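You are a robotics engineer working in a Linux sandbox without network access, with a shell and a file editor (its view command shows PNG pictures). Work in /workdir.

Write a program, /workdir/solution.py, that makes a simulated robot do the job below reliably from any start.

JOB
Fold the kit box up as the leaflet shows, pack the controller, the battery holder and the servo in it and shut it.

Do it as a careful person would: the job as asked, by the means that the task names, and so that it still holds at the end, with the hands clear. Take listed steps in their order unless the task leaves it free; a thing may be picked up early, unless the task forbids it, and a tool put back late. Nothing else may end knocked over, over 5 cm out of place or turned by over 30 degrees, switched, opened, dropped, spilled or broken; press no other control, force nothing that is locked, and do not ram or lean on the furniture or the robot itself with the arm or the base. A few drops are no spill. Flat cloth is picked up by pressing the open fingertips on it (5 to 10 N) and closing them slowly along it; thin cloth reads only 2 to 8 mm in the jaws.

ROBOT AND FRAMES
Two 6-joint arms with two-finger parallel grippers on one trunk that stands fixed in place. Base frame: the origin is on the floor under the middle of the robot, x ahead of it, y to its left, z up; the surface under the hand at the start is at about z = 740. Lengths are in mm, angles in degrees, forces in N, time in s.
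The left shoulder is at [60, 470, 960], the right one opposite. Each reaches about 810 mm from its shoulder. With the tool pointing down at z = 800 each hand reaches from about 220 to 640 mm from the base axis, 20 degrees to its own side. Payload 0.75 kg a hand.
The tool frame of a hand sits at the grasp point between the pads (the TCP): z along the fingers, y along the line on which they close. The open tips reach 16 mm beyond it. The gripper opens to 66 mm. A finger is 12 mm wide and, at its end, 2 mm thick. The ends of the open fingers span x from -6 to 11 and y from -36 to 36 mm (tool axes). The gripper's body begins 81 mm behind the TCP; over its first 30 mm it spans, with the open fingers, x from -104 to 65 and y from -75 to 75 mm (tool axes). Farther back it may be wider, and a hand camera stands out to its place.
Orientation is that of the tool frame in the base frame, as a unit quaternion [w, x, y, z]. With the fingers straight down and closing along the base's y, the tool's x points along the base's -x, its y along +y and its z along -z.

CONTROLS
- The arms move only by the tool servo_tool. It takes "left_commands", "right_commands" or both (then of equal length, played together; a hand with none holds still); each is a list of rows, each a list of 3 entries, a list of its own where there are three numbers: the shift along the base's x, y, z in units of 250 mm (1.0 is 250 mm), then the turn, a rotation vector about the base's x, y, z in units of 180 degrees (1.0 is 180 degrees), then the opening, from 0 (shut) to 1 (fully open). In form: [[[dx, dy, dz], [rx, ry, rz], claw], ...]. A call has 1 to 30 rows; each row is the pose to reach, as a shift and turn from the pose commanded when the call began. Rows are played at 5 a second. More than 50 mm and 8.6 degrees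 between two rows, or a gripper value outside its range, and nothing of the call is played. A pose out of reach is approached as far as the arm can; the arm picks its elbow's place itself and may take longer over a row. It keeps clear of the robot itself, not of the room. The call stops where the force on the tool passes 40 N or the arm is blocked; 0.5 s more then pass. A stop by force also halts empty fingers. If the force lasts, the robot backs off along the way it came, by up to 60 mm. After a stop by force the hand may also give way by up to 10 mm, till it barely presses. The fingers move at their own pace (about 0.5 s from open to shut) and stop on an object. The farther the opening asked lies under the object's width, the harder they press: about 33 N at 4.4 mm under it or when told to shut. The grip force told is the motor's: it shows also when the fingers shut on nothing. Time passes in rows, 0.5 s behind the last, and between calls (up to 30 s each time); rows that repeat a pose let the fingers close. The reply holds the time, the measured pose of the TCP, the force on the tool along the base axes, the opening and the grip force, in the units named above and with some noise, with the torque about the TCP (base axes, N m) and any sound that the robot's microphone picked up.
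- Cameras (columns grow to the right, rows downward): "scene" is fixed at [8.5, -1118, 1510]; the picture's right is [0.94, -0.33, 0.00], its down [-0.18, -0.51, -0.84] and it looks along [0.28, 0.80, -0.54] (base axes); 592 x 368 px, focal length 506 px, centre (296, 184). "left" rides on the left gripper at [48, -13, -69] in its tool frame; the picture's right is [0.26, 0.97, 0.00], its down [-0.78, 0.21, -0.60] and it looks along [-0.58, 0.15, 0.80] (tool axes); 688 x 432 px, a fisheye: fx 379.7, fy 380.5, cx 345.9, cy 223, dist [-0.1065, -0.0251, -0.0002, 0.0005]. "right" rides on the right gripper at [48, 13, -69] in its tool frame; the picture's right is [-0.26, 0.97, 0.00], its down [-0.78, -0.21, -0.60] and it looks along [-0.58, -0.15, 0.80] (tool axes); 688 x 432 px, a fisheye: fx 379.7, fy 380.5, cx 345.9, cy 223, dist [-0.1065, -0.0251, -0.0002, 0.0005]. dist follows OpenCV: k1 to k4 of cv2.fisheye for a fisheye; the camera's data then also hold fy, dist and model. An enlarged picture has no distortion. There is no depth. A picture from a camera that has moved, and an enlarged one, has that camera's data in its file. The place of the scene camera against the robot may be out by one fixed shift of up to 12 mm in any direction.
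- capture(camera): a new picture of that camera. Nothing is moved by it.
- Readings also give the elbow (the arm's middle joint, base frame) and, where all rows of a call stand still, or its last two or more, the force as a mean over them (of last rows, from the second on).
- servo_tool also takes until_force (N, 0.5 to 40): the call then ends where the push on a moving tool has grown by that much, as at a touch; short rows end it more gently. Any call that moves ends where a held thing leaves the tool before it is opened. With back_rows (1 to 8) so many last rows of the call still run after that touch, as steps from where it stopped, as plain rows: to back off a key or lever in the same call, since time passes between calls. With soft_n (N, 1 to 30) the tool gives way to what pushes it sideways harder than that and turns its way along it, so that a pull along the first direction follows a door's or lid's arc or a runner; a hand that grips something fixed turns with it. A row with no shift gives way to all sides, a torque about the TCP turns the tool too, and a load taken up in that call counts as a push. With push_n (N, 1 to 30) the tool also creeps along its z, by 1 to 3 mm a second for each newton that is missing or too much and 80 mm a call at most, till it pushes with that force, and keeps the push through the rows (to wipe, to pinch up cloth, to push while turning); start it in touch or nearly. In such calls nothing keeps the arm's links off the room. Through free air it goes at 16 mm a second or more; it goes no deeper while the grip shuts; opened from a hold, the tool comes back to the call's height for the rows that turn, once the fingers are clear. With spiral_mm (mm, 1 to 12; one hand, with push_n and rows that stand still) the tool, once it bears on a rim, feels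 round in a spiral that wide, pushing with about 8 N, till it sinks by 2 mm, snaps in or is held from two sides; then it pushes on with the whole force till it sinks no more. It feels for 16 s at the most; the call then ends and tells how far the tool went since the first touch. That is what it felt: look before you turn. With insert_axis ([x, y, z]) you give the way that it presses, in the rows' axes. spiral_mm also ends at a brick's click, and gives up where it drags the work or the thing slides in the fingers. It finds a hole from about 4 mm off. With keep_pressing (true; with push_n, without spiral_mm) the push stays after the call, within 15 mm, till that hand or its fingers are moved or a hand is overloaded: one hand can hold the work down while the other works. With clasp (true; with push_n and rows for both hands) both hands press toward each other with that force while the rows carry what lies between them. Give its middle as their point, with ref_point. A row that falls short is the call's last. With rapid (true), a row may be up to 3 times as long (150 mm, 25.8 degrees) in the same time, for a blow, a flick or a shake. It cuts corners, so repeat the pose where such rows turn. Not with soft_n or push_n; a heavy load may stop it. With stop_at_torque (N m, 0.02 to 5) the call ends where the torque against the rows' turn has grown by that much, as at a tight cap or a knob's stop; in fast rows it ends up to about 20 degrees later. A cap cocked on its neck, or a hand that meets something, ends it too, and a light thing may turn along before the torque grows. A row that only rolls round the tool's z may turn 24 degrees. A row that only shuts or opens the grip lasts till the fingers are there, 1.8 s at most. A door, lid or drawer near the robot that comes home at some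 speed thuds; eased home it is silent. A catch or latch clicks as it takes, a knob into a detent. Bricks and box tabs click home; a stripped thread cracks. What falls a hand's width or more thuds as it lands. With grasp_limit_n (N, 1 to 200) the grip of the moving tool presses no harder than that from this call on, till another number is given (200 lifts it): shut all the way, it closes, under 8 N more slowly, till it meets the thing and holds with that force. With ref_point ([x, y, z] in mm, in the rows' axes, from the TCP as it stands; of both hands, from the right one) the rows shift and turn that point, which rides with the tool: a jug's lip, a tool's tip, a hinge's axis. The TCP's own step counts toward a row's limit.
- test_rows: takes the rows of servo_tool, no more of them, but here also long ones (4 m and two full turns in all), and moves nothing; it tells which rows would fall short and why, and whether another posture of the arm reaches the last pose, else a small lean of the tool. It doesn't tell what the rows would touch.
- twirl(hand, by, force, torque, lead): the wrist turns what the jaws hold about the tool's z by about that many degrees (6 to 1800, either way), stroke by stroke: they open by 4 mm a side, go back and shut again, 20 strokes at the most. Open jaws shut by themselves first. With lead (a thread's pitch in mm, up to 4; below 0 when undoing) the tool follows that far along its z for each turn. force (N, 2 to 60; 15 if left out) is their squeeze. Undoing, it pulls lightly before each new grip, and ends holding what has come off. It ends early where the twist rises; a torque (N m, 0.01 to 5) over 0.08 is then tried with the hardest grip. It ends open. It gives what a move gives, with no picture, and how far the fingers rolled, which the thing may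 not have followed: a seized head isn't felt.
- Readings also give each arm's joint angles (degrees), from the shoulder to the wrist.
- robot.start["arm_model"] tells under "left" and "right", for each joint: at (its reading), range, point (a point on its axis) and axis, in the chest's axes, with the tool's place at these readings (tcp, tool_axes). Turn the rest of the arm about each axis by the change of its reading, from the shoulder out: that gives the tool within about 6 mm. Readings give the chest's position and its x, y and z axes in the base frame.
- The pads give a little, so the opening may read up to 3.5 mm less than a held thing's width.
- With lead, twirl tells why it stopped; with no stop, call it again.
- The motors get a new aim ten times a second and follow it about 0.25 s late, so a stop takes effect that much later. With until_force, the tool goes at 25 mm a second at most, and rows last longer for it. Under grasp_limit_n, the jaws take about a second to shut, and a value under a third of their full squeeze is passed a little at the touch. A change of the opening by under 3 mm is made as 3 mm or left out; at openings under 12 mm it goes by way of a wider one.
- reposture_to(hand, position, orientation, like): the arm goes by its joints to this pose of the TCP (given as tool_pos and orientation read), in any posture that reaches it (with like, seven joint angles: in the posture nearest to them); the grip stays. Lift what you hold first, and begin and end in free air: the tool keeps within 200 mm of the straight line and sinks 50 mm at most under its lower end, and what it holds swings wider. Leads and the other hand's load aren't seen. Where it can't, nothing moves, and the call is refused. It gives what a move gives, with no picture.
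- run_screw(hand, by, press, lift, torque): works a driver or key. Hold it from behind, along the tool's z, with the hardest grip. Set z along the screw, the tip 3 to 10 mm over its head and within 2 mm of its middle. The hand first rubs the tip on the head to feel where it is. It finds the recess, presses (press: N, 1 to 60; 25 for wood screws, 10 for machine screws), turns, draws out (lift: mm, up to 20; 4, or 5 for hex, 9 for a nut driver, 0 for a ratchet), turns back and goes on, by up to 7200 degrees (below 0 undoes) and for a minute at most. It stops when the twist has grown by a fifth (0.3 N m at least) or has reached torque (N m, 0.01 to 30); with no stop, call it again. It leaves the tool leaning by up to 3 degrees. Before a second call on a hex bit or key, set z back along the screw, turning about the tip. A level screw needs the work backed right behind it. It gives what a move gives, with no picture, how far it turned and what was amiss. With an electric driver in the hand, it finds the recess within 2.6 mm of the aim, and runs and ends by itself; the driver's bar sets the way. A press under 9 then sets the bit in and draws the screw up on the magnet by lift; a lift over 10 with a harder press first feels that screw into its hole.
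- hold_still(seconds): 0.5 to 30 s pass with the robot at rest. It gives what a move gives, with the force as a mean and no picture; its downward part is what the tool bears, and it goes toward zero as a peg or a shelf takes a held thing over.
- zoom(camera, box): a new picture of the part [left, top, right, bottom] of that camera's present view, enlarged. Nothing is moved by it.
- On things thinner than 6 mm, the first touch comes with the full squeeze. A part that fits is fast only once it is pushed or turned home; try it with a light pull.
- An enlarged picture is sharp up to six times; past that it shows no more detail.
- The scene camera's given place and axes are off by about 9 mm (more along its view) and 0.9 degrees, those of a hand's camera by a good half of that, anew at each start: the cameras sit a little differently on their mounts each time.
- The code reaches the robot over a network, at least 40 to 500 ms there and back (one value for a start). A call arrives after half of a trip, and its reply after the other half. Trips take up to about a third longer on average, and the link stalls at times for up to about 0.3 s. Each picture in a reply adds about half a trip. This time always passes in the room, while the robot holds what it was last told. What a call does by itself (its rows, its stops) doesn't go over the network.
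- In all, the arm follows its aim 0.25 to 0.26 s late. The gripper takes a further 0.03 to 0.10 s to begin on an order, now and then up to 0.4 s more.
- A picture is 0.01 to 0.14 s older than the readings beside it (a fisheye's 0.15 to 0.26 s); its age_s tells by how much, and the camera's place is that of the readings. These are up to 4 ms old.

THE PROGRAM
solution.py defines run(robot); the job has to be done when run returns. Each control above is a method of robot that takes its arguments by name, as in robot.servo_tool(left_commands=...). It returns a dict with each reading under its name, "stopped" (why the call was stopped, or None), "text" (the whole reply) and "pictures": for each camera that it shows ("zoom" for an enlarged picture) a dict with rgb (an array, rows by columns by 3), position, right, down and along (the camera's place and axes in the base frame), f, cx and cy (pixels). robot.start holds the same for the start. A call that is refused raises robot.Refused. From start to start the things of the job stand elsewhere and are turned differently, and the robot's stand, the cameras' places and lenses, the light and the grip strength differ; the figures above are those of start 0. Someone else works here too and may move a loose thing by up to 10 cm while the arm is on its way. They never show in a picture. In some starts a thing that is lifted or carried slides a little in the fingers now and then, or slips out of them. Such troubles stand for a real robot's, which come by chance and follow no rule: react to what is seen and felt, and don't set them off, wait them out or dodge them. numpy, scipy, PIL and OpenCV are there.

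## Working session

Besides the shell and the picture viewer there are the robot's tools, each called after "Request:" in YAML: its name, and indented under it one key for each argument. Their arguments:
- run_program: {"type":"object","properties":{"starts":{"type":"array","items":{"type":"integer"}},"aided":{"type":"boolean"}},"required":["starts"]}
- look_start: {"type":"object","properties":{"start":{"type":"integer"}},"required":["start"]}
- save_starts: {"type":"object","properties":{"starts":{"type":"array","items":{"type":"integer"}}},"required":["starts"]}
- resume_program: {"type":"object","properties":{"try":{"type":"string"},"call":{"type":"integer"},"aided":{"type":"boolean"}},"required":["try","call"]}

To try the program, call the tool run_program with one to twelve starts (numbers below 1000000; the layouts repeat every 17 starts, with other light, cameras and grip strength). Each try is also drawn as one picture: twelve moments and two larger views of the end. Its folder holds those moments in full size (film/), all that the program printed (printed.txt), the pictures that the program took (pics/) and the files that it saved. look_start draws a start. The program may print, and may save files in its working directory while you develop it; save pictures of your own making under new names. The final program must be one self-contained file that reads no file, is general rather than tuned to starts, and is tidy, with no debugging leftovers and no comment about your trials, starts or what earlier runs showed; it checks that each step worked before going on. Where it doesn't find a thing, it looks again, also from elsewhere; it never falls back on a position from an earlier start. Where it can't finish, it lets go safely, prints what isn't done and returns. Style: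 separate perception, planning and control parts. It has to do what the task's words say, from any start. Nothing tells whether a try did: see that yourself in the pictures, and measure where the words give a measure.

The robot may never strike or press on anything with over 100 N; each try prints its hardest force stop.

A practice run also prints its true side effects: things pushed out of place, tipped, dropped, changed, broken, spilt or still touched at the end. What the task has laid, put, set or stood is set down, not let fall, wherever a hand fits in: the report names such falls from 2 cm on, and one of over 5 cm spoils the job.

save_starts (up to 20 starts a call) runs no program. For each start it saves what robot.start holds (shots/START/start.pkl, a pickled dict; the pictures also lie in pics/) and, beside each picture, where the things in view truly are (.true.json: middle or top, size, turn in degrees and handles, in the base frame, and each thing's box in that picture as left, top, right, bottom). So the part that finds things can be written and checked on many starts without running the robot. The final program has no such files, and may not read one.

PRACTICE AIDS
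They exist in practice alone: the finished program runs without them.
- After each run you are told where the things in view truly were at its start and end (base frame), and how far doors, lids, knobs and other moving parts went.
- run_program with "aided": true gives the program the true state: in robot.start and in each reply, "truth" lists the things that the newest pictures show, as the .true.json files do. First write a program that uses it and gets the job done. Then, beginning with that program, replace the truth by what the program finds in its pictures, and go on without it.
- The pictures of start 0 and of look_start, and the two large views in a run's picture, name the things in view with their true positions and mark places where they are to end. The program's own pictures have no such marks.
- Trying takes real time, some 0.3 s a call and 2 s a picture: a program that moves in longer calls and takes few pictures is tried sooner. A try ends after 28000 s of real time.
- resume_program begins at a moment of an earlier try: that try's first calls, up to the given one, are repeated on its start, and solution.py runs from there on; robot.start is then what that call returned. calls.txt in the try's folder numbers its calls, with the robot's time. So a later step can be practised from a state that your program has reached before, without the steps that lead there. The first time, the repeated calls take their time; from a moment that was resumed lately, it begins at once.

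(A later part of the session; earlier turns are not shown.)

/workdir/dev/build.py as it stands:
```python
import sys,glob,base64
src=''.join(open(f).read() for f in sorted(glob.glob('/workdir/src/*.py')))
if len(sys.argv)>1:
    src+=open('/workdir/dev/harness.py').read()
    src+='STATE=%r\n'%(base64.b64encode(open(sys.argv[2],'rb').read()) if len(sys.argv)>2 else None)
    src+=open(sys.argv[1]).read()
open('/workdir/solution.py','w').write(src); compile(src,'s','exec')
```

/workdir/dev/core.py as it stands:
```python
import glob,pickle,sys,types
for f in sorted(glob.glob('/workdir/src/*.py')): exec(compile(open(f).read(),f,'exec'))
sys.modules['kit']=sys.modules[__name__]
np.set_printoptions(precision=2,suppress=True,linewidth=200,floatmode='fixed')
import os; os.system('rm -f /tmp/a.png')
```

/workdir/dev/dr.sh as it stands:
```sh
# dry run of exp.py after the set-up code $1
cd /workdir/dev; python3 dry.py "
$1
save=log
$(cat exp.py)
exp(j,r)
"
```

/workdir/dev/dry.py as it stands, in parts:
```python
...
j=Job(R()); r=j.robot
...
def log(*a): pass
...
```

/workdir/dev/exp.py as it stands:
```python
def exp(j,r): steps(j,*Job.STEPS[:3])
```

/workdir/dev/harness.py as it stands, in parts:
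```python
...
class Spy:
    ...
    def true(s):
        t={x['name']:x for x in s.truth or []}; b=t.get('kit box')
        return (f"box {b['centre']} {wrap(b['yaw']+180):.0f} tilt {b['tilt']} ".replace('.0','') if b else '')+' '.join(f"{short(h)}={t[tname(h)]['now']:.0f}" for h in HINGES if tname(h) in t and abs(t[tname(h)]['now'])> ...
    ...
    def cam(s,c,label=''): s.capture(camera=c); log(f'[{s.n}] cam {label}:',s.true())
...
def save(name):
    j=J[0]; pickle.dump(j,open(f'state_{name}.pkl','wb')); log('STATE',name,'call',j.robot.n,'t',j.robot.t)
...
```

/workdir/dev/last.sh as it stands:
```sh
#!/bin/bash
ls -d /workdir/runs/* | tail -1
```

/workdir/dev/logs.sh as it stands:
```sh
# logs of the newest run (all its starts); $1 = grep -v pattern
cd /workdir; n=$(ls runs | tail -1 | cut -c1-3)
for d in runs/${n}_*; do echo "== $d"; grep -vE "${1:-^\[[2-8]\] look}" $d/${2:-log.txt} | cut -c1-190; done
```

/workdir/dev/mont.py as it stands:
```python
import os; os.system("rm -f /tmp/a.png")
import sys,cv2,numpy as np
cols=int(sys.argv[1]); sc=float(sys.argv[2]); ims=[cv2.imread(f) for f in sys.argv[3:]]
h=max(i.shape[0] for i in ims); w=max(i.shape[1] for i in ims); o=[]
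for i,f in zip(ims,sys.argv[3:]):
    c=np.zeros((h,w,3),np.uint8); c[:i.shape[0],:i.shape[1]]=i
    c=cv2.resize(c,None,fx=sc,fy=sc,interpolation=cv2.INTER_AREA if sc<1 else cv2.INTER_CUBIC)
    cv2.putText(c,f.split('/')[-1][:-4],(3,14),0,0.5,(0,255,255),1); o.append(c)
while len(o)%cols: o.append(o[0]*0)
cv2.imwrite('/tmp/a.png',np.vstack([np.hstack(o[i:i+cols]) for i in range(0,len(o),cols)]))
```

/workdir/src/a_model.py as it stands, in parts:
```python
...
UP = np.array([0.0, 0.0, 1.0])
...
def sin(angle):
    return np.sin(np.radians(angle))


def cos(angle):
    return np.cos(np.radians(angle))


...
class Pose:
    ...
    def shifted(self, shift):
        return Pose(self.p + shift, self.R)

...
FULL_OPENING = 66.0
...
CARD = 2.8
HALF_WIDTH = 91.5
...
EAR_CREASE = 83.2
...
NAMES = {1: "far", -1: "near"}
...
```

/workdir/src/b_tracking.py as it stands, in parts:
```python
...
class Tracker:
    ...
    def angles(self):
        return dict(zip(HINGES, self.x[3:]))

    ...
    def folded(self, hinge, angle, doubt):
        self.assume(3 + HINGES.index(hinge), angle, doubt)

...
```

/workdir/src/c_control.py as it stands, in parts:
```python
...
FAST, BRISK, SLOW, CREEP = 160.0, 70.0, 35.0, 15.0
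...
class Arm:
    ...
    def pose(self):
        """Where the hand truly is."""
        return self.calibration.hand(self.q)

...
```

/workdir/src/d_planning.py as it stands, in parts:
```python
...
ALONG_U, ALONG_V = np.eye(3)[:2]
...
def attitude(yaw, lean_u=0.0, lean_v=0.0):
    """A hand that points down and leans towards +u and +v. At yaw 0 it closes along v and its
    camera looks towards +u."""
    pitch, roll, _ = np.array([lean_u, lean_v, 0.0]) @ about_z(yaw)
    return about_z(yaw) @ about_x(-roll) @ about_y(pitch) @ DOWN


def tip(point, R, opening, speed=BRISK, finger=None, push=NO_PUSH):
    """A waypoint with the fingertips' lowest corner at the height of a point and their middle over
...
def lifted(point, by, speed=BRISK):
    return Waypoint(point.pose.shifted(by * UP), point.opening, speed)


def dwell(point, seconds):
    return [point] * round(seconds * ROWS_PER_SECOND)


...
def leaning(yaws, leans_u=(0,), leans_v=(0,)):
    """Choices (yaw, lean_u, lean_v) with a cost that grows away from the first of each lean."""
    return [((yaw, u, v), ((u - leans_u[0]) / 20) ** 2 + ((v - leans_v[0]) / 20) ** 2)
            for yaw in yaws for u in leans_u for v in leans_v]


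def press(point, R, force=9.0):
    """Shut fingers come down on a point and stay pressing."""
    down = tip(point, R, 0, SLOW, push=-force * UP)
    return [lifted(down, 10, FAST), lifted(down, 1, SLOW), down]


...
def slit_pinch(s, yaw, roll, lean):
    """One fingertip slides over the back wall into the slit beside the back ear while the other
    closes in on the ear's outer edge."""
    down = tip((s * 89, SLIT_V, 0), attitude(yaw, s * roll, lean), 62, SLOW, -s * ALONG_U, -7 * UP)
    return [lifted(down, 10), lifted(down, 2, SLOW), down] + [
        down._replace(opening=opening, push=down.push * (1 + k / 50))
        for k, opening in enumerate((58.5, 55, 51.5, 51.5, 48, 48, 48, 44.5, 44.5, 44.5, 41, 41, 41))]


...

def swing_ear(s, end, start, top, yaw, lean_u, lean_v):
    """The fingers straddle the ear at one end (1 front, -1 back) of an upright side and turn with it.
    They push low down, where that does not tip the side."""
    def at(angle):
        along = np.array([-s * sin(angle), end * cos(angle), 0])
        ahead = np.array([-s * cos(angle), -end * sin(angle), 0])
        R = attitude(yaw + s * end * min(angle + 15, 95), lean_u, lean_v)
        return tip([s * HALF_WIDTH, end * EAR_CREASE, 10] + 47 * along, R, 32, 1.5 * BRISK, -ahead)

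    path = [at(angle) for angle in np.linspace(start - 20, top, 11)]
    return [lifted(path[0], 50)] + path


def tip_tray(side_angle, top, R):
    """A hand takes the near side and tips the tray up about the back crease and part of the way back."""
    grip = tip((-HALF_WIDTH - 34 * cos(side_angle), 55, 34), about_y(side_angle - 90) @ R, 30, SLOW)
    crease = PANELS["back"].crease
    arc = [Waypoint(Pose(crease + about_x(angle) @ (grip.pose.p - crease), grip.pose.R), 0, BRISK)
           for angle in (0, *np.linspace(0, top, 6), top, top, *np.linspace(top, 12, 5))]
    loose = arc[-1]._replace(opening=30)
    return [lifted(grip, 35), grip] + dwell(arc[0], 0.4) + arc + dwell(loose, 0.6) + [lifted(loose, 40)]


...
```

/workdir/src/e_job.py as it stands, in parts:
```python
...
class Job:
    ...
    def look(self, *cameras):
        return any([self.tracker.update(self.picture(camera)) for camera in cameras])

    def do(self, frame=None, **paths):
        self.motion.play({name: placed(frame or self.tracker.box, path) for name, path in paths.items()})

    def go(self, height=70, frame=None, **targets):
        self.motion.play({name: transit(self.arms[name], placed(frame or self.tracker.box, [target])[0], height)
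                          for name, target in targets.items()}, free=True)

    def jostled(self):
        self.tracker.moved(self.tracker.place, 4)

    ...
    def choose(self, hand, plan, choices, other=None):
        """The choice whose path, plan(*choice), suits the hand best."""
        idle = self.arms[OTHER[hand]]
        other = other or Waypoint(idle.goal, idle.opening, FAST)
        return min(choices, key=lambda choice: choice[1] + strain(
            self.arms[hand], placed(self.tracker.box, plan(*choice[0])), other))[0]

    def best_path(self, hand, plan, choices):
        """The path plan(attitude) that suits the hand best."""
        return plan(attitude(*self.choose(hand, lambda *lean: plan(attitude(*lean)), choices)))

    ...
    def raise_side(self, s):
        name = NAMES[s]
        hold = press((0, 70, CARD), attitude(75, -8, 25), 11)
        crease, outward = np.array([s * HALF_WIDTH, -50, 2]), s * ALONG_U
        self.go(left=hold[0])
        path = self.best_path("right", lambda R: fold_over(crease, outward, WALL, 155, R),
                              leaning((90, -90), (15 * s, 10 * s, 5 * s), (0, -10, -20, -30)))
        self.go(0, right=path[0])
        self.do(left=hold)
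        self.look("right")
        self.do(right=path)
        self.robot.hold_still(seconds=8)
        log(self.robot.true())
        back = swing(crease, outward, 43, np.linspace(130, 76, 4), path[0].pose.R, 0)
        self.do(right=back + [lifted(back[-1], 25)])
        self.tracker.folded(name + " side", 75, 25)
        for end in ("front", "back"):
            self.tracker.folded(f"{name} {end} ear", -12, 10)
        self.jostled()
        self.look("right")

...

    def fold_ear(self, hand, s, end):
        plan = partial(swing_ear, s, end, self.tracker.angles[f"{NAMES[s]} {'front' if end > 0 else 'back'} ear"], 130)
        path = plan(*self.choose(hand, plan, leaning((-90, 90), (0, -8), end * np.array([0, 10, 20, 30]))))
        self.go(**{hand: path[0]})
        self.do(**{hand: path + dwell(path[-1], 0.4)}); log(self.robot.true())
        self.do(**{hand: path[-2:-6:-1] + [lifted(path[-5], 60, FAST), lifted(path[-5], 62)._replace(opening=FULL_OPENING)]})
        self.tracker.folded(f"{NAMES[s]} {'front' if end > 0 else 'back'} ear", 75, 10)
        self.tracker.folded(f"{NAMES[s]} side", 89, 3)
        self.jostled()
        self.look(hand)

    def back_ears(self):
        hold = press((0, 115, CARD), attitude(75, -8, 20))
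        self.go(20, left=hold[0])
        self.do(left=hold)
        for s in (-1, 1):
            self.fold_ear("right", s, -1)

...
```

Request:
run_program:
  starts: [14,2,31,19]
  aided: true

```text
start 14: the program ran to its end; ended at 42 s after 20 calls; force stops 0; side effects: none; picture: runs/033_start14/film.png
truly, at the start (base frame, mm): kit box middle [388.0, -5.0, 741.0], turned 162.0 degrees; controller middle [630.0, 164.0, 750.0], turned 20.0 degrees; kit box inside top [388.0, -7.0, 743.0], turned 162.0 degrees; battery holder middle [434.0, 233.0, 750.0], turned -120.0 degrees; servo middle [321.0, 323.0, 750.0], turned 115.0 degrees; kit box back wall middle [354.0, -112.0, 741.0], turned to -0.0 degrees (shut 90.0, open 0.0); kit box right side middle [277.0, 31.0, 741.0], turned to 0.0 degrees (shut 90.0, open 0.0); kit box right back ear middle [243.0, -76.0, 741.0], turned to 0.0 degrees (shut 90.0, open 0.0); kit box front wall middle [422.0, 102.0, 741.0], turned to -0.0 degrees (shut 90.0, open 0.0); kit box left side middle [500.0, -41.0, 741.0], turned to 0.0 degrees (shut 90.0, open 0.0); kit box left back ear middle [466.0, -147.0, 741.0], turned to 0.0 degrees (shut 90.0, open 0.0); kit box right front ear middle [311.0, 138.0, 741.0], turned to -0.0 degrees (shut 90.0, open 0.0); kit box wall top middle [431.0, 130.0, 741.0], turned to -0.0 degrees (shut 90.0, open 0.0); kit box lid middle [321.0, -214.0, 741.0], turned to 0.0 degrees (shut 90.0, open 0.0); kit box inner wall middle [440.0, 157.0, 741.0], turned to -0.0 degrees (shut 90.0, open 0.0); kit box left front ear middle [534.0, 67.0, 741.0], turned to -0.0 degrees (shut 90.0, open 0.0)
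truly, at the end (base frame, mm): kit box middle [403.0, -62.0, 742.0], turned 176.0 degrees; controller middle [630.0, 164.0, 750.0], turned 20.0 degrees; kit box inside top [403.0, -64.0, 743.0], turned 176.0 degrees; battery holder middle [434.0, 233.0, 750.0], turned -120.0 degrees; servo middle [321.0, 323.0, 750.0], turned 115.0 degrees; kit box right back ear middle [280.0, -165.0, 750.0], turned to -0.5 degrees (shut 90.0, open 0.0); kit box inner wall middle [416.0, 107.0, 742.0], turned to -0.0 degrees (shut 90.0, open 0.0); kit box wall top middle [414.0, 79.0, 742.0], turned to 0.0 degrees (shut 90.0, open 0.0); kit box right side middle [288.0, -53.0, 750.0], turned to 19.6 degrees (shut 90.0, open 0.0); kit box front wall middle [412.0, 50.0, 742.0], turned to 0.0 degrees (shut 90.0, open 0.0); kit box back wall middle [395.0, -174.0, 742.0], turned to -0.0 degrees (shut 90.0, open 0.0); kit box right lid wing middle [280.0, -276.0, 742.0], turned to 0.3 degrees (shut 90.0, open 0.0); kit box right front ear middle [297.0, 59.0, 750.0], turned to 0.2 degrees (shut 90.0, open 0.0); kit box left front ear middle [528.0, 42.0, 748.0], turned to 0.0 degrees (shut 90.0, open 0.0); kit box lid middle [387.0, -281.0, 741.0], turned to 0.0 degrees (shut 90.0, open 0.0); kit box left side middle [519.0, -71.0, 748.0], turned to 15.7 degrees (shut 90.0, open 0.0)
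truly, parts that move: kit box back wall turns from 90 (shut) to 0 (open) degrees: -0 at the start, -0.4 to 0.2 on the way, -0 at the end; kit box right side turns from 90 (shut) to 0 (open) degrees: 0 at the start, 0 to 19.6 on the way, 19.6 at the end; kit box right back ear turns from 90 (shut) to 0 (open) degrees: 0 at the start, -0.5 to 1 on the way, -0.5 at the end; kit box front wall turns from 90 (shut) to 0 (open) degrees: -0 at the start, -0 to 0.1 on the way, 0 at the end; kit box left side turns from 90 (shut) to 0 (open) degrees: 0 at the start, 0 to 15.7 on the way, 15.7 at the end; kit box left back ear turns from 90 (shut) to 0 (open) degrees: 0 at the start, -0.4 to 0.7 on the way, 0.7 at the end; kit box right front ear turns from 90 (shut) to 0 (open) degrees: -0 at the start, -0 to 0.2 on the way, 0.2 at the end; kit box wall top turns from 90 (shut) to 0 (open) degrees: -0 at the start, -0 to -0 on the way, 0 at the end

start 2: the program ran to its end; ended at 55 s after 24 calls; force stops 1, the hardest at 40 N; side effects: none; picture: runs/033_start2/film.png
truly, at the start (base frame, mm): kit box middle [347.0, 2.0, 741.0], turned 149.0 degrees; controller middle [461.0, 247.0, 750.0], turned -81.0 degrees; kit box inside top [346.0, 1.0, 743.0], turned 149.0 degrees; battery holder middle [335.0, 374.0, 750.0], turned 77.0 degrees; servo middle [294.0, 249.0, 750.0], turned -82.0 degrees; kit box right side middle [247.0, 63.0, 741.0], turned to 0.0 degrees (shut 90.0, open 0.0); kit box back wall middle [288.0, -94.0, 741.0], turned to -0.0 degrees (shut 90.0, open 0.0); kit box right back ear middle [189.0, -32.0, 741.0], turned to 0.0 degrees (shut 90.0, open 0.0); kit box front wall middle [405.0, 98.0, 741.0], turned to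 -0.0 degrees (shut 90.0, open 0.0); kit box right front ear middle [306.0, 159.0, 741.0], turned to -0.0 degrees (shut 90.0, open 0.0); kit box left side middle [447.0, -59.0, 741.0], turned to 0.0 degrees (shut 90.0, open 0.0); kit box wall top middle [420.0, 123.0, 741.0], turned to -0.0 degrees (shut 90.0, open 0.0); kit box left back ear middle [388.0, -154.0, 741.0], turned to 0.0 degrees (shut 90.0, open 0.0); kit box lid middle [232.0, -185.0, 741.0], turned to 0.0 degrees (shut 90.0, open 0.0); kit box right lid wing middle [139.0, -132.0, 741.0], turned to 0.0 degrees (shut 90.0, open 0.0); kit box inner wall middle [435.0, 147.0, 741.0], turned to -0.0 degrees (shut 90.0, open 0.0)
truly, at the end (base frame, mm): kit box middle [404.0, -61.0, 742.0], turned 175.0 degrees; controller middle [461.0, 247.0, 750.0], turned -81.0 degrees; kit box inside top [404.0, -62.0, 743.0], turned 175.0 degrees; battery holder middle [335.0, 374.0, 750.0], turned 77.0 degrees; servo middle [294.0, 249.0, 750.0], turned -82.0 degrees; kit box right back ear middle [279.0, -163.0, 749.0], turned to -0.8 degrees (shut 90.0, open 0.0); kit box inner wall middle [417.0, 108.0, 742.0], turned to 0.0 degrees (shut 90.0, open 0.0); kit box wall top middle [415.0, 80.0, 742.0], turned to 0.0 degrees (shut 90.0, open 0.0); kit box front wall middle [413.0, 51.0, 741.0], turned to 0.0 degrees (shut 90.0, open 0.0); kit box right side middle [288.0, -51.0, 749.0], turned to 17.6 degrees (shut 90.0, open 0.0); kit box back wall middle [395.0, -172.0, 742.0], turned to -0.0 degrees (shut 90.0, open 0.0); kit box right lid wing middle [279.0, -274.0, 742.0], turned to 0.2 degrees (shut 90.0, open 0.0); kit box right front ear middle [297.0, 61.0, 749.0], turned to 0.3 degrees (shut 90.0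, open 0.0); kit box left front ear middle [528.0, 42.0, 749.0], turned to -0.0 degrees (shut 90.0, open 0.0); kit box lid middle [386.0, -279.0, 741.0], turned to 0.0 degrees (shut 90.0, open 0.0); kit box left side middle [519.0, -70.0, 749.0], turned to 18.1 degrees (shut 90.0, open 0.0)
truly, parts that move: kit box right side turns from 90 (shut) to 0 (open) degrees: 0 at the start, 0 to 17.6 on the way, 17.6 at the end; kit box back wall turns from 90 (shut) to 0 (open) degrees: -0 at the start, -0.3 to -0 on the way, -0 at the end; kit box right back ear turns from 90 (shut) to 0 (open) degrees: 0 at the start, -0.8 to 0.6 on the way, -0.8 at the end; kit box front wall turns from 90 (shut) to 0 (open) degrees: -0 at the start, -0 to 0.2 on the way, 0 at the end; kit box right front ear turns from 90 (shut) to 0 (open) degrees: -0 at the start, -0 to 0.3 on the way, 0.3 at the end; kit box left side turns from 90 (shut) to 0 (open) degrees: 0 at the start, 0 to 18.4 on the way, 18.1 at the end; kit box wall top turns from 90 (shut) to 0 (open) degrees: -0 at the start, -0 to -0 on the way, 0 at the end; kit box left back ear turns from 90 (shut) to 0 (open) degrees: 0 at the start, -0.5 to 0.3 on the way, -0.5 at the end

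start 31: the program ran to its end; ended at 42 s after 20 calls; force stops 0; side effects: none; picture: runs/033_start31/film.png
truly, at the start (base frame, mm): kit box middle [388.0, -5.0, 741.0], turned 162.0 degrees; controller middle [630.0, 164.0, 750.0], turned 20.0 degrees; kit box inside top [388.0, -7.0, 743.0], turned 162.0 degrees; battery holder middle [434.0, 233.0, 750.0], turned -120.0 degrees; servo middle [321.0, 323.0, 750.0], turned 115.0 degrees; kit box right side middle [277.0, 31.0, 741.0], turned to 0.0 degrees (shut 90.0, open 0.0); kit box right back ear middle [243.0, -76.0, 741.0], turned to 0.0 degrees (shut 90.0, open 0.0); kit box back wall middle [354.0, -112.0, 741.0], turned to -0.0 degrees (shut 90.0, open 0.0); kit box inner wall middle [440.0, 157.0, 741.0], turned to -0.0 degrees (shut 90.0, open 0.0); kit box right front ear middle [311.0, 138.0, 741.0], turned to -0.0 degrees (shut 90.0, open 0.0); kit box right lid wing middle [219.0, -184.0, 741.0], turned to 0.0 degrees (shut 90.0, open 0.0); kit box wall top middle [431.0, 130.0, 741.0], turned to -0.0 degrees (shut 90.0, open 0.0); kit box front wall middle [422.0, 102.0, 741.0], turned to -0.0 degrees (shut 90.0, open 0.0); kit box lid middle [321.0, -214.0, 741.0], turned to 0.0 degrees (shut 90.0, open 0.0); kit box left side middle [500.0, -41.0, 741.0], turned to 0.0 degrees (shut 90.0, open 0.0); kit box left back ear middle [466.0, -147.0, 741.0], turned to 0.0 degrees (shut 90.0, open 0.0)
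truly, at the end (base frame, mm): kit box middle [402.0, -55.0, 742.0], turned 177.0 degrees; controller middle [630.0, 164.0, 750.0], turned 20.0 degrees; kit box inside top [401.0, -57.0, 743.0], turned 177.0 degrees; battery holder middle [434.0, 233.0, 750.0], turned -120.0 degrees; servo middle [321.0, 323.0, 750.0], turned 115.0 degrees; kit box right back ear middle [280.0, -161.0, 749.0], turned to -0.5 degrees (shut 90.0, open 0.0); kit box inner wall middle [411.0, 114.0, 742.0], turned to -0.0 degrees (shut 90.0, open 0.0); kit box wall top middle [409.0, 86.0, 742.0], turned to -0.0 degrees (shut 90.0, open 0.0); kit box right side middle [286.0, -49.0, 750.0], turned to 18.2 degrees (shut 90.0, open 0.0); kit box front wall middle [408.0, 57.0, 742.0], turned to 0.0 degrees (shut 90.0, open 0.0); kit box back wall middle [396.0, -168.0, 742.0], turned to -0.0 degrees (shut 90.0, open 0.0); kit box right lid wing middle [283.0, -272.0, 742.0], turned to 0.2 degrees (shut 90.0, open 0.0); kit box right front ear middle [292.0, 63.0, 750.0], turned to 0.2 degrees (shut 90.0, open 0.0); kit box left front ear middle [523.0, 51.0, 749.0], turned to -0.0 degrees (shut 90.0, open 0.0); kit box lid middle [390.0, -274.0, 741.0], turned to 0.0 degrees (shut 90.0, open 0.0); kit box left side middle [517.0, -62.0, 749.0], turned to 17.7 degrees (shut 90.0, open 0.0)
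truly, parts that move: kit box right side turns from 90 (shut) to 0 (open) degrees: 0 at the start, 0 to 18.2 on the way, 18.2 at the end; kit box right back ear turns from 90 (shut) to 0 (open) degrees: 0 at the start, -0.5 to 1.1 on the way, -0.5 at the end; kit box back wall turns from 90 (shut) to 0 (open) degrees: -0 at the start, -0.5 to -0 on the way, -0 at the end; kit box inner wall turns from 90 (shut) to 0 (open) degrees: -0 at the start, -0 to -0 on the way, -0 at the end; kit box right front ear turns from 90 (shut) to 0 (open) degrees: -0 at the start, -0 to 0.2 on the way, 0.2 at the end; kit box right lid wing turns from 90 (shut) to 0 (open) degrees: 0 at the start, 0 to 0.2 on the way, 0.2 at the end; kit box wall top turns from 90 (shut) to 0 (open) degrees: -0 at the start, -0 to -0 on the way, -0 at the end; kit box front wall turns from 90 (shut) to 0 (open) degrees: -0 at the start, -0 to 0.1 on the way, 0 at the end

start 19: the program ran to its end; ended at 49 s after 20 calls; force stops 0; side effects: none; picture: runs/033_start19/film.png
truly, at the start (base frame, mm): kit box middle [347.0, 2.0, 741.0], turned 149.0 degrees; controller middle [461.0, 248.0, 750.0], turned -81.0 degrees; kit box inside top [346.0, 1.0, 743.0], turned 149.0 degrees; battery holder middle [335.0, 374.0, 750.0], turned 77.0 degrees; servo middle [294.0, 249.0, 750.0], turned -82.0 degrees; kit box right side middle [247.0, 63.0, 741.0], turned to 0.0 degrees (shut 90.0, open 0.0); kit box back wall middle [288.0, -93.0, 741.0], turned to -0.0 degrees (shut 90.0, open 0.0); kit box right back ear middle [189.0, -32.0, 741.0], turned to 0.0 degrees (shut 90.0, open 0.0); kit box front wall middle [405.0, 98.0, 741.0], turned to -0.0 degrees (shut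 90.0, open 0.0); kit box right front ear middle [306.0, 159.0, 741.0], turned to -0.0 degrees (shut 90.0, open 0.0); kit box left side middle [447.0, -59.0, 741.0], turned to 0.0 degrees (shut 90.0, open 0.0); kit box wall top middle [420.0, 123.0, 741.0], turned to -0.0 degrees (shut 90.0, open 0.0); kit box left back ear middle [388.0, -154.0, 741.0], turned to 0.0 degrees (shut 90.0, open 0.0); kit box lid middle [232.0, -185.0, 741.0], turned to 0.0 degrees (shut 90.0, open 0.0); kit box right lid wing middle [140.0, -132.0, 741.0], turned to 0.0 degrees (shut 90.0, open 0.0); kit box inner wall middle [435.0, 147.0, 741.0], turned to -0.0 degrees (shut 90.0, open 0.0)
truly, at the end (base frame, mm): kit box middle [399.0, -62.0, 742.0], turned 175.0 degrees; controller middle [461.0, 248.0, 750.0], turned -81.0 degrees; kit box inside top [399.0, -64.0, 743.0], turned 175.0 degrees; battery holder middle [335.0, 374.0, 750.0], turned 77.0 degrees; servo middle [294.0, 249.0, 750.0], turned -82.0 degrees; kit box right back ear middle [274.0, -164.0, 749.0], turned to -0.4 degrees (shut 90.0, open 0.0); kit box inner wall middle [413.0, 107.0, 742.0], turned to -0.0 degrees (shut 90.0, open 0.0); kit box wall top middle [411.0, 78.0, 742.0], turned to 0.0 degrees (shut 90.0, open 0.0); kit box front wall middle [408.0, 50.0, 742.0], turned to 0.0 degrees (shut 90.0, open 0.0); kit box right side middle [283.0, -53.0, 749.0], turned to 18.1 degrees (shut 90.0, open 0.0); kit box back wall middle [389.0, -174.0, 742.0], turned to -0.0 degrees (shut 90.0, open 0.0); kit box right lid wing middle [274.0, -275.0, 742.0], turned to 0.2 degrees (shut 90.0, open 0.0); kit box right front ear middle [293.0, 59.0, 750.0], turned to 0.3 degrees (shut 90.0, open 0.0); kit box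 left front ear middle [524.0, 40.0, 749.0], turned to -0.0 degrees (shut 90.0, open 0.0); kit box lid middle [380.0, -281.0, 741.0], turned to 0.0 degrees (shut 90.0, open 0.0); kit box left side middle [514.0, -72.0, 749.0], turned to 18.0 degrees (shut 90.0, open 0.0)
truly, parts that move: kit box right side turns from 90 (shut) to 0 (open) degrees: 0 at the start, 0 to 18.1 on the way, 18.1 at the end; kit box back wall turns from 90 (shut) to 0 (open) degrees: -0 at the start, -0.5 to -0 on the way, -0 at the end; kit box right back ear turns from 90 (shut) to 0 (open) degrees: 0 at the start, -0.4 to 0.5 on the way, -0.4 at the end; kit box front wall turns from 90 (shut) to 0 (open) degrees: -0 at the start, -0.1 to 0.1 on the way, 0 at the end; kit box right front ear turns from 90 (shut) to 0 (open) degrees: -0 at the start, -0 to 0.3 on the way, 0.3 at the end; kit box left side turns from 90 (shut) to 0 (open) degrees: 0 at the start, 0 to 18.2 on the way, 18 at the end; kit box wall top turns from 90 (shut) to 0 (open) degrees: -0 at the start, -0 to -0 on the way, 0 at the end; kit box left back ear turns from 90 (shut) to 0 (open) degrees: 0 at the start, -0.3 to 0.3 on the way, -0 at the end
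```

```bash
cd /workdir; sh dev/logs.sh '^\[[2-9]\] look|~|STATE' moves.txt
```

```text
== runs/033_start14
[11] look r ok 118 0.95 [384.6  -1.4 -17.2] T388,-5,-18 
  12 t17 r  [117 -99   2] e [-3.2  0.2  1.8] F [-11 -10  22] w44.3 20N
  13 t19 r  [ 167 -116    6] e [0.1 0.1 0.5] F [-16 -16   3] w44.5 20N
  14 t24 r  [124 -99  39] e [ 0.8  0.4 -1.8] F [-4 -2 -9] w58.6 0N
[15] look r ok 99 0.94 [400.8 -56.1  -3.7] T404,-62,-4 fs=16/16 fbe=-1/1
[17] look r ok 139 0.81 [400.5 -56.8  -3.7] T404,-62,-4 fbe=0
  18 t37 r  [-116  -98    2] e [3.8 0.9 2.6] F [ 4  2 24] w44.2 16N
  19 t42 r  [-124  -98   40] e [0.1 0.7 0.4] F [-2 -3 -9] w57.8 0N
[20] look r ok 111 0.71 [399.7 -57.4  -3.8] T403,-62,-4 ns=20/20 nbe=-0/-0
== runs/033_start19
[11] look r ok 126 0.95 [345.8   7.  -30.5] T347,2,-31 
  12 t23 r  [ 117 -100    2] e [-3.2 -1.4  2.4] F [-2 -5 26] w44.4 14N
  13 t26 r  [226 -64   7] e [-1.5 -1.8  1.4] F [-11 -19   3] w44.7 14N
  14 t30 r  [124 -99  40] e [-0.2 -0.1 -0.4] F [-2 -1 -8] w58.3 0N
[15] look r ok 108 0.95 [400.2 -55.6  -3.8] T400,-62,-5 fs=19/18 fbe=-0/-0
[17] look r ok 137 0.74 [399.2 -55.6  -3.8] T400,-62,-5 fbe=0
  18 t43 r  [-118 -100    1] e [ 2.  -0.9  1.6] F [ 8  6 20] w44.4 15N
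  19 t48 r  [-124 -101   40] e [-0.5 -2.   0.4] F [ -1  -3 -10] w57.7 0N
[20] look r ok 113 0.65 [397.5 -56.1  -4.1] T399,-62,-5 ns=18/18 nbe=-0/-0
== runs/033_start2
[11] look r ok 117 0.80 [344.8   4.5 -30.5] T347,2,-31 
  12 t22 r  [ 117 -101    3] e [-3.  -2.   2.5] F [-1  1 25] w44.4 20N
  13 t25 r  [225 -60   5] e [-1.6 -0.4 -0.4] F [-12 -18   3] w44.4 20N
  14 t29 r  [122 -99  40] e [-1.5  0.3 -0.4] F [-4 -2 -8] w58.4 0N
[15] look r ok 108 0.76 [399.3 -56.9  -3.6] T400,-61,-4 fs=19/18 fbe=0/-0
[17] look r ok 133 0.76 [398.2 -56.5  -3.7] T400,-61,-4 fbe=0
  !! 18 stopped in row 15 (right hand): the force on the tool passed its limit at 40 N (the readings are from after th []
  18 t42 r  [-118 -101    1] e [0. 0. 0.] F [ 2 -1  5] w53.5 0N
  19 t43 r  [-121 -100    8] e [-0.9 -0.6 -1.4] F [-1 -1 -9] w62.6 0N
[21] look r ok 120 0.71 [400.9 -56.5  -3. ] T404,-61,-4 
  22 t50 r  [-117 -101    0] e [ 2.9 -2.4  0.5] F [ 1 -3 20] w44.4 20N
  23 t55 r  [-123  -97   41] e [0.8 2.3 0.6] F [ 0  0 -8] w57.7 0N
[24] look r ok 105 0.71 [400.8 -56.5  -3.8] T404,-61,-5 ns=18/18 nbe=-1/-1
== runs/033_start31
[11] look r ok 125 0.80 [386.2  -5.  -17.3] T388,-5,-18 
  12 t22 r  [ 117 -100    2] e [-3.2 -1.3  1.7] F [-17 -21  23] w44.2 21N
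  13 t23 r  [ 165 -112    6] e [0.4 0.9 0.2] F [-16 -17   3] w44.4 21N
  14 t28 r  [123 -99  40] e [-0.9  0.4 -1.4] F [-4 -2 -9] w58.5 0N
[15] look r ok 108 0.85 [400.  -55.7  -2.5] T402,-56,-3 fs=18/18 fbe=1/0
[17] look r ok 150 0.79 [399.7 -55.9  -2.5] T402,-56,-3 fbe=0
  18 t37 r  [-117 -100    1] e [ 3.1 -0.5  1.9] F [ 5  1 28] w44.2 26N
  19 t42 r  [-124  -98   38] e [-0.6  1.1 -2. ] F [  0  -1 -10] w57.6 0N
[20] look r ok 106 0.68 [398.9 -55.6  -2.7] T402,-55,-3 ns=18/18 nbe=-0/-0
```

```bash
cd /workdir; python3 - <<'EOF'
s=open('src/d_planning.py').read()
s=s.replace("""-s * ALONG_U, -7 * UP)""","""-s * ALONG_U, -4.5 * UP)""").replace("""        down._replace(opening=opening, push=down.push * (1 + k / 50))
        for k, opening in enumerate((58.5, 55, 51.5, 51.5, 48, 48, 48, 44.5, 44.5, 44.5, 41, 41, 41))]""","""        down._replace(opening=opening, push=down.push - (62 - opening) / 8 * UP)
        for opening in (58.5, 55, 51.5, 51.5, 48, 48, 48, 44.5, 44.5, 44.5, 44.5, 41, 41, 41)]""")
open('src/d_planning.py','w').write(s)
EOF
echo "def exp(j,r): steps(j,*Job.STEPS[3:])" > dev/exp.py; python3 dev/build.py dev/exp.py runs/033_start14/state_near_start.pkl
```

```text
(no output)
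```

Request:
resume_program:
  try: "033_start14"
  call: 20
  aided: true

```text
start 14: the program ran to its end; ended at 140 s after 36 calls; force stops 0; side effects: kit box back is still touched; picture: runs/034_start14/film.png
truly, at the start (base frame, mm): kit box middle [388.0, -5.0, 741.0], turned 162.0 degrees; controller middle [630.0, 164.0, 750.0], turned 20.0 degrees; kit box inside top [388.0, -7.0, 743.0], turned 162.0 degrees; battery holder middle [434.0, 233.0, 750.0], turned -120.0 degrees; servo middle [321.0, 323.0, 750.0], turned 115.0 degrees; kit box back wall middle [354.0, -112.0, 741.0], turned to -0.0 degrees (shut 90.0, open 0.0); kit box right side middle [277.0, 31.0, 741.0], turned to 0.0 degrees (shut 90.0, open 0.0); kit box right back ear middle [243.0, -76.0, 741.0], turned to 0.0 degrees (shut 90.0, open 0.0); kit box front wall middle [422.0, 102.0, 741.0], turned to -0.0 degrees (shut 90.0, open 0.0); kit box left side middle [500.0, -41.0, 741.0], turned to 0.0 degrees (shut 90.0, open 0.0); kit box left back ear middle [466.0, -147.0, 741.0], turned to 0.0 degrees (shut 90.0, open 0.0); kit box right front ear middle [311.0, 138.0, 741.0], turned to -0.0 degrees (shut 90.0, open 0.0); kit box wall top middle [431.0, 130.0, 741.0], turned to -0.0 degrees (shut 90.0, open 0.0); kit box lid middle [321.0, -214.0, 741.0], turned to 0.0 degrees (shut 90.0, open 0.0); kit box inner wall middle [440.0, 157.0, 741.0], turned to -0.0 degrees (shut 90.0, open 0.0); kit box left front ear middle [534.0, 67.0, 741.0], turned to -0.0 degrees (shut 90.0, open 0.0)
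truly, at the end (base frame, mm): kit box middle [403.0, -63.0, 741.0], turned 175.0 degrees; controller middle [630.0, 164.0, 750.0], turned 20.0 degrees; kit box inside top [403.0, -65.0, 743.0], turned 175.0 degrees; battery holder middle [434.0, 233.0, 750.0], turned -120.0 degrees; kit box back wall middle [393.0, -175.0, 741.0], turned to -0.0 degrees (shut 90.0, open 0.0); kit box left front ear middle [482.0, 23.0, 773.0], turned to 69.7 degrees (shut 90.0, open 0.0); kit box left back ear middle [467.0, -163.0, 773.0], turned to 68.5 degrees (shut 90.0, open 0.0); kit box right back ear middle [329.0, -149.0, 769.0], turned to 73.6 degrees (shut 90.0, open 0.0); kit box lid middle [384.0, -282.0, 742.0], turned to 0.1 degrees (shut 90.0, open 0.0); kit box front wall middle [413.0, 48.0, 742.0], turned to -0.0 degrees (shut 90.0, open 0.0); kit box wall top middle [415.0, 77.0, 742.0], turned to 0.4 degrees (shut 90.0, open 0.0); kit box inner wall middle [418.0, 105.0, 742.0], turned to -0.0 degrees (shut 90.0, open 0.0); kit box left side middle [500.0, -72.0, 766.0], turned to 75.9 degrees (shut 90.0, open 0.0); kit box right front ear middle [345.0, 35.0, 769.0], turned to 70.7 degrees (shut 90.0, open 0.0); kit box left lid wing middle [490.0, -294.0, 742.0], turned to 0.1 degrees (shut 90.0, open 0.0); kit box right lid wing middle [277.0, -276.0, 742.0], turned to 0.3 degrees (shut 90.0, open 0.0)
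truly, parts that move: kit box back wall turns from 90 (shut) to 0 (open) degrees: -0 at the start, -0.4 to 0.2 on the way, -0 at the end; kit box right side turns from 90 (shut) to 0 (open) degrees: 0 at the start, 0 to 155.6 on the way, 84.8 at the end; kit box right back ear turns from 90 (shut) to 0 (open) degrees: 0 at the start, -61.3 to 142.5 on the way, 73.6 at the end; kit box front wall turns from 90 (shut) to 0 (open) degrees: -0 at the start, -0.1 to 0.2 on the way, -0 at the end; kit box left side turns from 90 (shut) to 0 (open) degrees: 0 at the start, 0 to 149.3 on the way, 75.9 at the end; kit box left back ear turns from 90 (shut) to 0 (open) degrees: 0 at the start, -37.9 to 134.8 on the way, 68.5 at the end; kit box right front ear turns from 90 (shut) to 0 (open) degrees: -0 at the start, -61.4 to 137.4 on the way, 70.7 at the end; kit box wall top turns from 90 (shut) to 0 (open) degrees: -0 at the start, -0 to 0.4 on the way, 0.4 at the end
```

```bash
cd /workdir; sh dev/logs.sh '~' moves.txt
```

```text
== runs/034_start14
  23 t49 l  [ 1 72  4] e [ 1.3  2.2 -1.2] F [-13  14  20] w0.0 24N
[24] look r ok 74 0.80 [399.8 -57.6  -3.9] T403,-62,-4 
  25 t53 r  [-24 -48  30] e [-4.3  1.9  6.3] F [-20 -19  22] w66.0 1N
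box [404, -62, 741] -4 tilt 0 fs=16 ns=156 nfe=-61 nbe=-61
  27 t64 r  [-69 -49  71] e [-0.1  1.2 -1.8] F [ -1  -2 -10] w65.9 0N
[28] look r ok 97 0.90 [400.  -57.4  -3.8] T404,-62,-4 ns=92/92 nfe=-12?/-32 nbe=-12?/-32
STATE near_side call 28 t 64.1
  31 t71 l  [ 1 71  4] e [ 1.4  0.8 -1.2] F [-8  9 21] w0.0 24N
[32] look r ok 93 0.80 [400.7 -58.   -3.7] T404,-62,-4 nfe=-12?/-32 nbe=-12?
  33 t75 r  [ 30 -51  33] e [ 9.9 -0.9  7.5] F [12  1 17] w66.0 1N
box [403, -63, 741] -5 tilt 0 fs=149 ffe=-38 fbe=-38 ns=92 nfe=-32 nbe=-32
  35 t86 r  [ 69 -50  73] e [ 0.3  0.4 -1.5] F [-4 -1 -8] w65.9 0N
[36] look r ok 126 0.83 [399.6 -60.2  -4. ] T403,-63,-5 fs=87/88 ffe=-12?/-17 fbe=-12?/-17 nfe=-30/-32 nbe=-12?/-32
STATE far_side call 36 t 85.9
  38 t90 l  [ -1 115   3] e [-1.2  0.4 -1.2] F [-7  8 18] w0.0 24N
  40 t99 r  [-56 -37   9] e [ 0.8  0.1 -0.7] F [-10 -17   4] w32.2 0N
box [403, -63, 741] -5 tilt 0 fs=88 ffe=-17 fbe=-17 ns=88 nfe=-32 nbe=142
  41 t101 r  [-45 -87  69] e [ 1.4  0.4 -2.7] F [ -2  -2 -10] w65.9 0N
[42] look r ok 108 0.90 [398.2 -59.9  -4.4] T403,-63,-5 ffe=-12?/-17 fbe=-12?/-17 ns=85/85 nbe=74/74
  44 t110 r  [ 58 -38  15] e [ 1.3 -0.2  1.4] F [-14 -15   3] w31.9 0N
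box [403, -63, 742] -5 tilt 0 fs=84 ffe=-17 fbe=135 ns=85 nfe=-32 nbe=74
  45 t112 r  [ 48 -87  76] e [1.5 0.  0.3] F [-1 -2 -9] w65.8 0N
[46] look r ok 133 0.95 [400.8 -61.2  -4.1] T403,-64,-5 fs=81/80 ffe=-16/-17 fbe=69/69
STATE back_ears call 46 t 112.5
  48 t117 r  [   1 -116    4] e [ 0.8 -0.5  0.2] F [ 3  1 20] w0.0 25N
  50 t126 l  [-55  39  17] e [1.5 0.9 0.6] F [-13  17   3] w31.7 0N
box [403, -64, 741] -5 tilt 0 fbe=69 ns=85 nfe=137 nbe=74
  51 t128 l  [-49  92  76] e [-2.1 -1.2 -2.7] F [-1  2 -7] w65.6 0N
[52] look l ok 156 0.83 [402.1 -59.1  -4.1] T403,-64,-5 ns=85/85 nfe=70/71
  54 t136 l  [56 39 21] e [-1.  -0.7  1.1] F [-19  18   4] w31.6 0N
box [403, -63, 741] -5 tilt 0 fs=82 ffe=136 fbe=69 nfe=71 nbe=74
  55 t139 l  [46 89 80] e [-0.9 -1.2 -2. ] F [-2  2 -9] w65.6 0N
[56] look l ok 128 0.88 [402.8 -60.   -4.2] T403,-63,-5 fs=77/76 ffe=69/70
STATE front_ears call 56 t 139.2
```

```bash
cd /workdir
cat >> src/d_planning.py <<'EOF'


def crease_ear(s, end, start, gap, R):
    """One finger stands outside the side and keeps it upright; the other takes the ear round and presses it to the side."""
    def at(angle, behind):
        inward = max(46 * sin(angle), gap - 1)
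        point = [s * (HALF_WIDTH - inward), end * (EAR_CREASE + 46 * cos(angle)), 30]
        return tip(point, R, min(inward + behind, FULL_OPENING), BRISK, -s * ALONG_U)

    path = [at(angle, np.interp(angle, [70, 110], [25, 1])) for angle in np.linspace(start - 25, 170, 8)]
    return [lifted(path[0], 35)] + path
EOF
cat > dev/exp.py <<'EOF'
def exp(j,r):
    def ear(hand,s,end,gap,arc):
        n=f"{NAMES[s]} {'front' if end > 0 else 'back'} ear"
        p=j.best_path(hand,partial(crease_ear,s,end,j.tracker.angles[n],gap),leaning((90,-90),(0,),end*np.array([10,20,30])))
        j.go(**{hand:p[0]}); j.do(**{hand:p+dwell(p[-1],0.6)}); r.cam(hand,n)
        e=p[-2:1:-1] if arc else [p[-2]]
        j.do(**{hand:e+[lifted(e[-1],35),lifted(e[-1],45)._replace(opening=66)]})
        j.tracker.folded(n,85,10); j.tracker.folded(NAMES[s]+' side',88,5); j.look(hand)
    ear('left',-1,1,13,True); ear('left',1,1,13,False)
    save('fe')
    hold = press((0, 115, CARD), attitude(75, -8, 20))
    j.go(left=hold[0],right=tip((-70,-110,70),attitude(90),66)); j.do(left=hold)
    ear('right',-1,-1,13,False); ear('right',1,-1,13,True)
    save('be')
EOF
sh dev/dr.sh "at((403,-60,-4),fs=80,ns=80,ffe=70,nfe=70,fbe=70,nbe=70); hold = press((0, -115, CARD), attitude(-75, 0, -10)); j.go(right=hold[-1],left=tip((40,80,76),attitude(0),66))"; python3 dev/build.py dev/exp.py runs/034_start14/state_front_ears.pkl
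```

```text
3s <module>:2 | l 603 | r 550
      chose [90  0 20]
6s ear:8 | l 577
9s ear:8 | l 489
12s ear:10 | l 488
      chose [90  0 30]
15s ear:8 | l 545
18s ear:8 | l 586
20s ear:10 | l 581
24s exp:15 | l 555 | r 424
25s exp:15 | l 472
      chose [ 90   0 -10]
27s ear:8 | r 367
31s ear:8 | r 427
32s ear:10 | r 430
      chose [ 90   0 -30]
35s ear:8 | r 455
39s ear:8 | r 493
41s ear:10 | r 487
```

Request:
resume_program:
  try: "034_start14"
  call: 56
  aided: true

```text
start 14: the program ran to its end; ended at 156 s after 7 calls; force stops 1, the hardest at 40 N; side effects: kit box back is still touched; kit box left front ear is still touched; picture: runs/035_start14/film.png
truly, at the start (base frame, mm): kit box middle [388.0, -5.0, 741.0], turned 162.0 degrees; controller middle [630.0, 164.0, 750.0], turned 20.0 degrees; kit box inside top [388.0, -7.0, 743.0], turned 162.0 degrees; battery holder middle [434.0, 233.0, 750.0], turned -120.0 degrees; servo middle [321.0, 323.0, 750.0], turned 115.0 degrees; kit box back wall middle [354.0, -112.0, 741.0], turned to -0.0 degrees (shut 90.0, open 0.0); kit box right side middle [277.0, 31.0, 741.0], turned to 0.0 degrees (shut 90.0, open 0.0); kit box right back ear middle [243.0, -76.0, 741.0], turned to 0.0 degrees (shut 90.0, open 0.0); kit box front wall middle [422.0, 102.0, 741.0], turned to -0.0 degrees (shut 90.0, open 0.0); kit box left side middle [500.0, -41.0, 741.0], turned to 0.0 degrees (shut 90.0, open 0.0); kit box left back ear middle [466.0, -147.0, 741.0], turned to 0.0 degrees (shut 90.0, open 0.0); kit box right front ear middle [311.0, 138.0, 741.0], turned to -0.0 degrees (shut 90.0, open 0.0); kit box wall top middle [431.0, 130.0, 741.0], turned to -0.0 degrees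 (shut 90.0, open 0.0); kit box lid middle [321.0, -214.0, 741.0], turned to 0.0 degrees (shut 90.0, open 0.0); kit box inner wall middle [440.0, 157.0, 741.0], turned to -0.0 degrees (shut 90.0, open 0.0); kit box left front ear middle [534.0, 67.0, 741.0], turned to -0.0 degrees (shut 90.0, open 0.0)
truly, at the end (base frame, mm): kit box middle [413.0, -70.0, 743.0], turned 171.0 degrees; controller middle [630.0, 164.0, 750.0], turned 20.0 degrees; kit box inside top [413.0, -72.0, 745.0], turned 171.0 degrees; battery holder middle [434.0, 233.0, 750.0], turned -120.0 degrees; kit box back wall middle [395.0, -181.0, 741.0], turned to 1.3 degrees (shut 90.0, open 0.0); kit box left front ear middle [499.0, -8.0, 779.0], turned to 104.8 degrees (shut 90.0, open 0.0); kit box right back ear middle [334.0, -150.0, 769.0], turned to 73.5 degrees (shut 90.0, open 0.0); kit box left back ear middle [473.0, -175.0, 775.0], turned to 68.3 degrees (shut 90.0, open 0.0); kit box left side middle [513.0, -87.0, 767.0], turned to 68.7 degrees (shut 90.0, open 0.0); kit box front wall middle [431.0, 41.0, 746.0], turned to -0.1 degrees (shut 90.0, open 0.0); kit box lid middle [378.0, -286.0, 742.0], turned to 0.1 degrees (shut 90.0, open 0.0); kit box wall top middle [436.0, 69.0, 747.0], turned to 0.4 degrees (shut 90.0, open 0.0); kit box inner wall middle [440.0, 97.0, 747.0], turned to -0.0 degrees (shut 90.0, open 0.0); kit box left lid wing middle [483.0, -307.0, 742.0], turned to 0.2 degrees (shut 90.0, open 0.0); kit box right lid wing middle [272.0, -273.0, 742.0], turned to 0.4 degrees (shut 90.0, open 0.0); kit box right side middle [321.0, -56.0, 769.0], turned to 86.4 degrees (shut 90.0, open 0.0)
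truly, parts that move: kit box back wall turns from 90 (shut) to 0 (open) degrees: -0 at the start, -0.2 to 1.4 on the way, 1.3 at the end; kit box right side turns from 90 (shut) to 0 (open) degrees: 0 at the start, 0 to 155.6 on the way, 86.4 at the end; kit box right back ear turns from 90 (shut) to 0 (open) degrees: 0 at the start, -61.3 to 142.5 on the way, 73.5 at the end; kit box front wall turns from 90 (shut) to 0 (open) degrees: -0 at the start, -0.1 to 0.2 on the way, -0.1 at the end; kit box left side turns from 90 (shut) to 0 (open) degrees: 0 at the start, 0 to 149.3 on the way, 68.7 at the end; kit box left back ear turns from 90 (shut) to 0 (open) degrees: 0 at the start, -37.9 to 134.8 on the way, 68.3 at the end; kit box right front ear turns from 90 (shut) to 0 (open) degrees: -0 at the start, -61.4 to 169 on the way, 90.3 at the end; kit box wall top turns from 90 (shut) to 0 (open) degrees: -0 at the start, -0 to 0.4 on the way, 0.4 at the end
```

```bash
cd /workdir; sh dev/logs.sh '~' moves.txt;  d=$(sh dev/last.sh); cd dev; python3 mont.py 4 0.5 $d/c0*.jpg
```

```text
== runs/035_start14
  58 t146 l  [-84  38  33] e [ 1.6 -0.1  1.2] F [-9 15  5] w13.3 1N
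[59] cam near front ear: box [406, -65, 741] -6 tilt 0 fs=76 fbe=68 ns=88 nfe=169 nbe=74
  60 t148 l  [-82 103  75] e [ 1.4 -1.2 -1.5] F [-2  3 -9] w64.0 0N
[61] look l ok 166 0.73 [404.4 -60.1  -5. ] T406,-65,-6 ns=87/86 nfe=90/90
  !! 63 stopped in row 13 (left hand): the force on the tool passed its limit at 40 N (the readings are from after the []
  63 t156 l  [108  77  24] e [0. 0. 0.] F [14 -8 -4] w12.8 0N
ear:1274 do:1070 _p:1250 play:848 carry_on:863 Stopped('stopped in row 13 (left hand): the force on the tool passed its limit at 40 N (the readings are from after the stop); the commanded po
```

View /tmp/a.png

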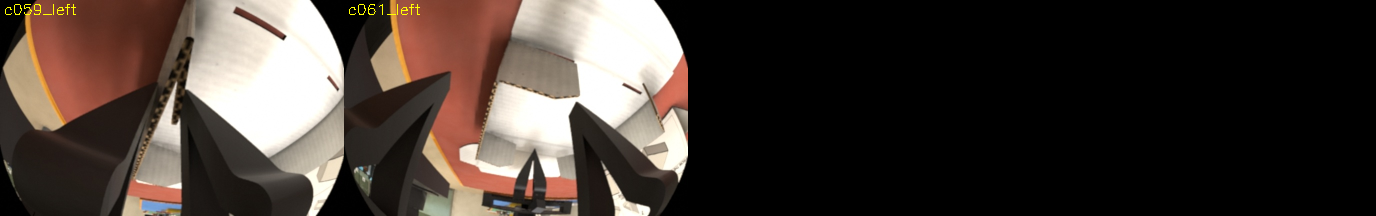

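```bash
cd /workdir; python3 - <<'EOF'
s=open('src/d_planning.py').read()
s=s[:s.index("\n\ndef crease_ear")]
a=s.index("def swing_ear"); b=s.index("def tip_tray")
s=s[:a]+'''def swing_ear(s, end, top, yaw, lean_u, lean_v):
    """The fingers straddle the ear at one end (1 front, -1 back) of an upright side, turn with it to an angle
    and go back. They push low down and sink all the way, which keeps the side upright."""
    def at(angle, height):
        along = np.array([-s * sin(angle), end * cos(angle), 0])
        turned = np.interp(angle, [-50, 95], [-20, 95])
        R = attitude(yaw + s * end * turned, lean_u, lean_v)
        return tip([s * HALF_WIDTH, end * EAR_CREASE, height] + 47 * along, R, 46, 1.5 * BRISK,
                   [s * cos(turned), end * sin(turned), 0])

    there = [at(angle, np.interp(angle, [30, top], [19, 12])) for angle in np.linspace(-50, top, 11)]
    back = [at(angle, np.interp(angle, [95, top], [8, 12])) for angle in np.linspace(top, 95, 4)]
    clear = back[-1]._replace(pose=back[-1].pose.shifted([0, 16 * end, 0]))
    return [lifted(there[0], 45)] + there, back[1:] + [clear, lifted(clear, 62, FAST)._replace(opening=FULL_OPENING)]


'''+s[b:]
open('src/d_planning.py','w').write(s)
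s=open('src/e_job.py').read()
a=s.index("    def fold_ear"); b=s.index("    def back_ears")
s=s[:a]+'''    def fold_ear(self, hand, s, end):
        ear = f"{NAMES[s]} {'front' if end > 0 else 'back'} ear"
        plan = partial(swing_ear, s, end, 141 if end > 0 else 147)
        there, back = plan(*self.choose(hand, lambda *lean: plan(*lean)[0], leaning((-90, 90), (-10 * s,), (20 * end, 30 * end))))
        self.go(**{hand: there[0]})
        self.do(**{hand: there})
        self.robot.hold_still(seconds=6)
        log(self.robot.true())
        self.do(**{hand: back})
        self.tracker.folded(ear, 75, 25)
        self.tracker.folded(f"{NAMES[s]} side", 89, 3)
        self.jostled()
        self.look(hand)

'''+s[b:]
s=s.replace('''ear", -12, 10)''','''ear", -22, 10)''')
open('src/e_job.py','w').write(s)
EOF
echo "def exp(j,r): steps(j,*Job.STEPS[5:])" > dev/exp.py; python3 dev/build.py dev/exp.py runs/034_start14/state_far_side.pkl; cd dev;  python3 dry.py "
at((400,-60,-4),fs=90,ns=90); j.go(right=tip((70,-50,70),attitude(90),66))
for n in Job.STEPS[5:]: getattr(j,n)()
"
```

```text
2s <module>:2 | r 562
6s back_ears:142 | l 470
7s back_ears:143 | l 470
      chose [-90  10 -20]
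12s fold_ear:130 | r 535
17s fold_ear:131 | r 440
19s fold_ear:134 | r 440
      chose [ 90 -10 -20]
22s fold_ear:130 | r 453
26s fold_ear:131 | r 481 q5=24
28s fold_ear:134 | r 467 q5=25
31s front_ears:149 | l 486 | r 433
33s front_ears:150 | r 417
      chose [90 10 30]
35s fold_ear:130 | l 473
40s fold_ear:131 | l 512
42s fold_ear:134 | l 512
      chose [-90 -10  30]
45s fold_ear:130 | l 532
50s fold_ear:131 | l 550
52s fold_ear:134 | l 537
```

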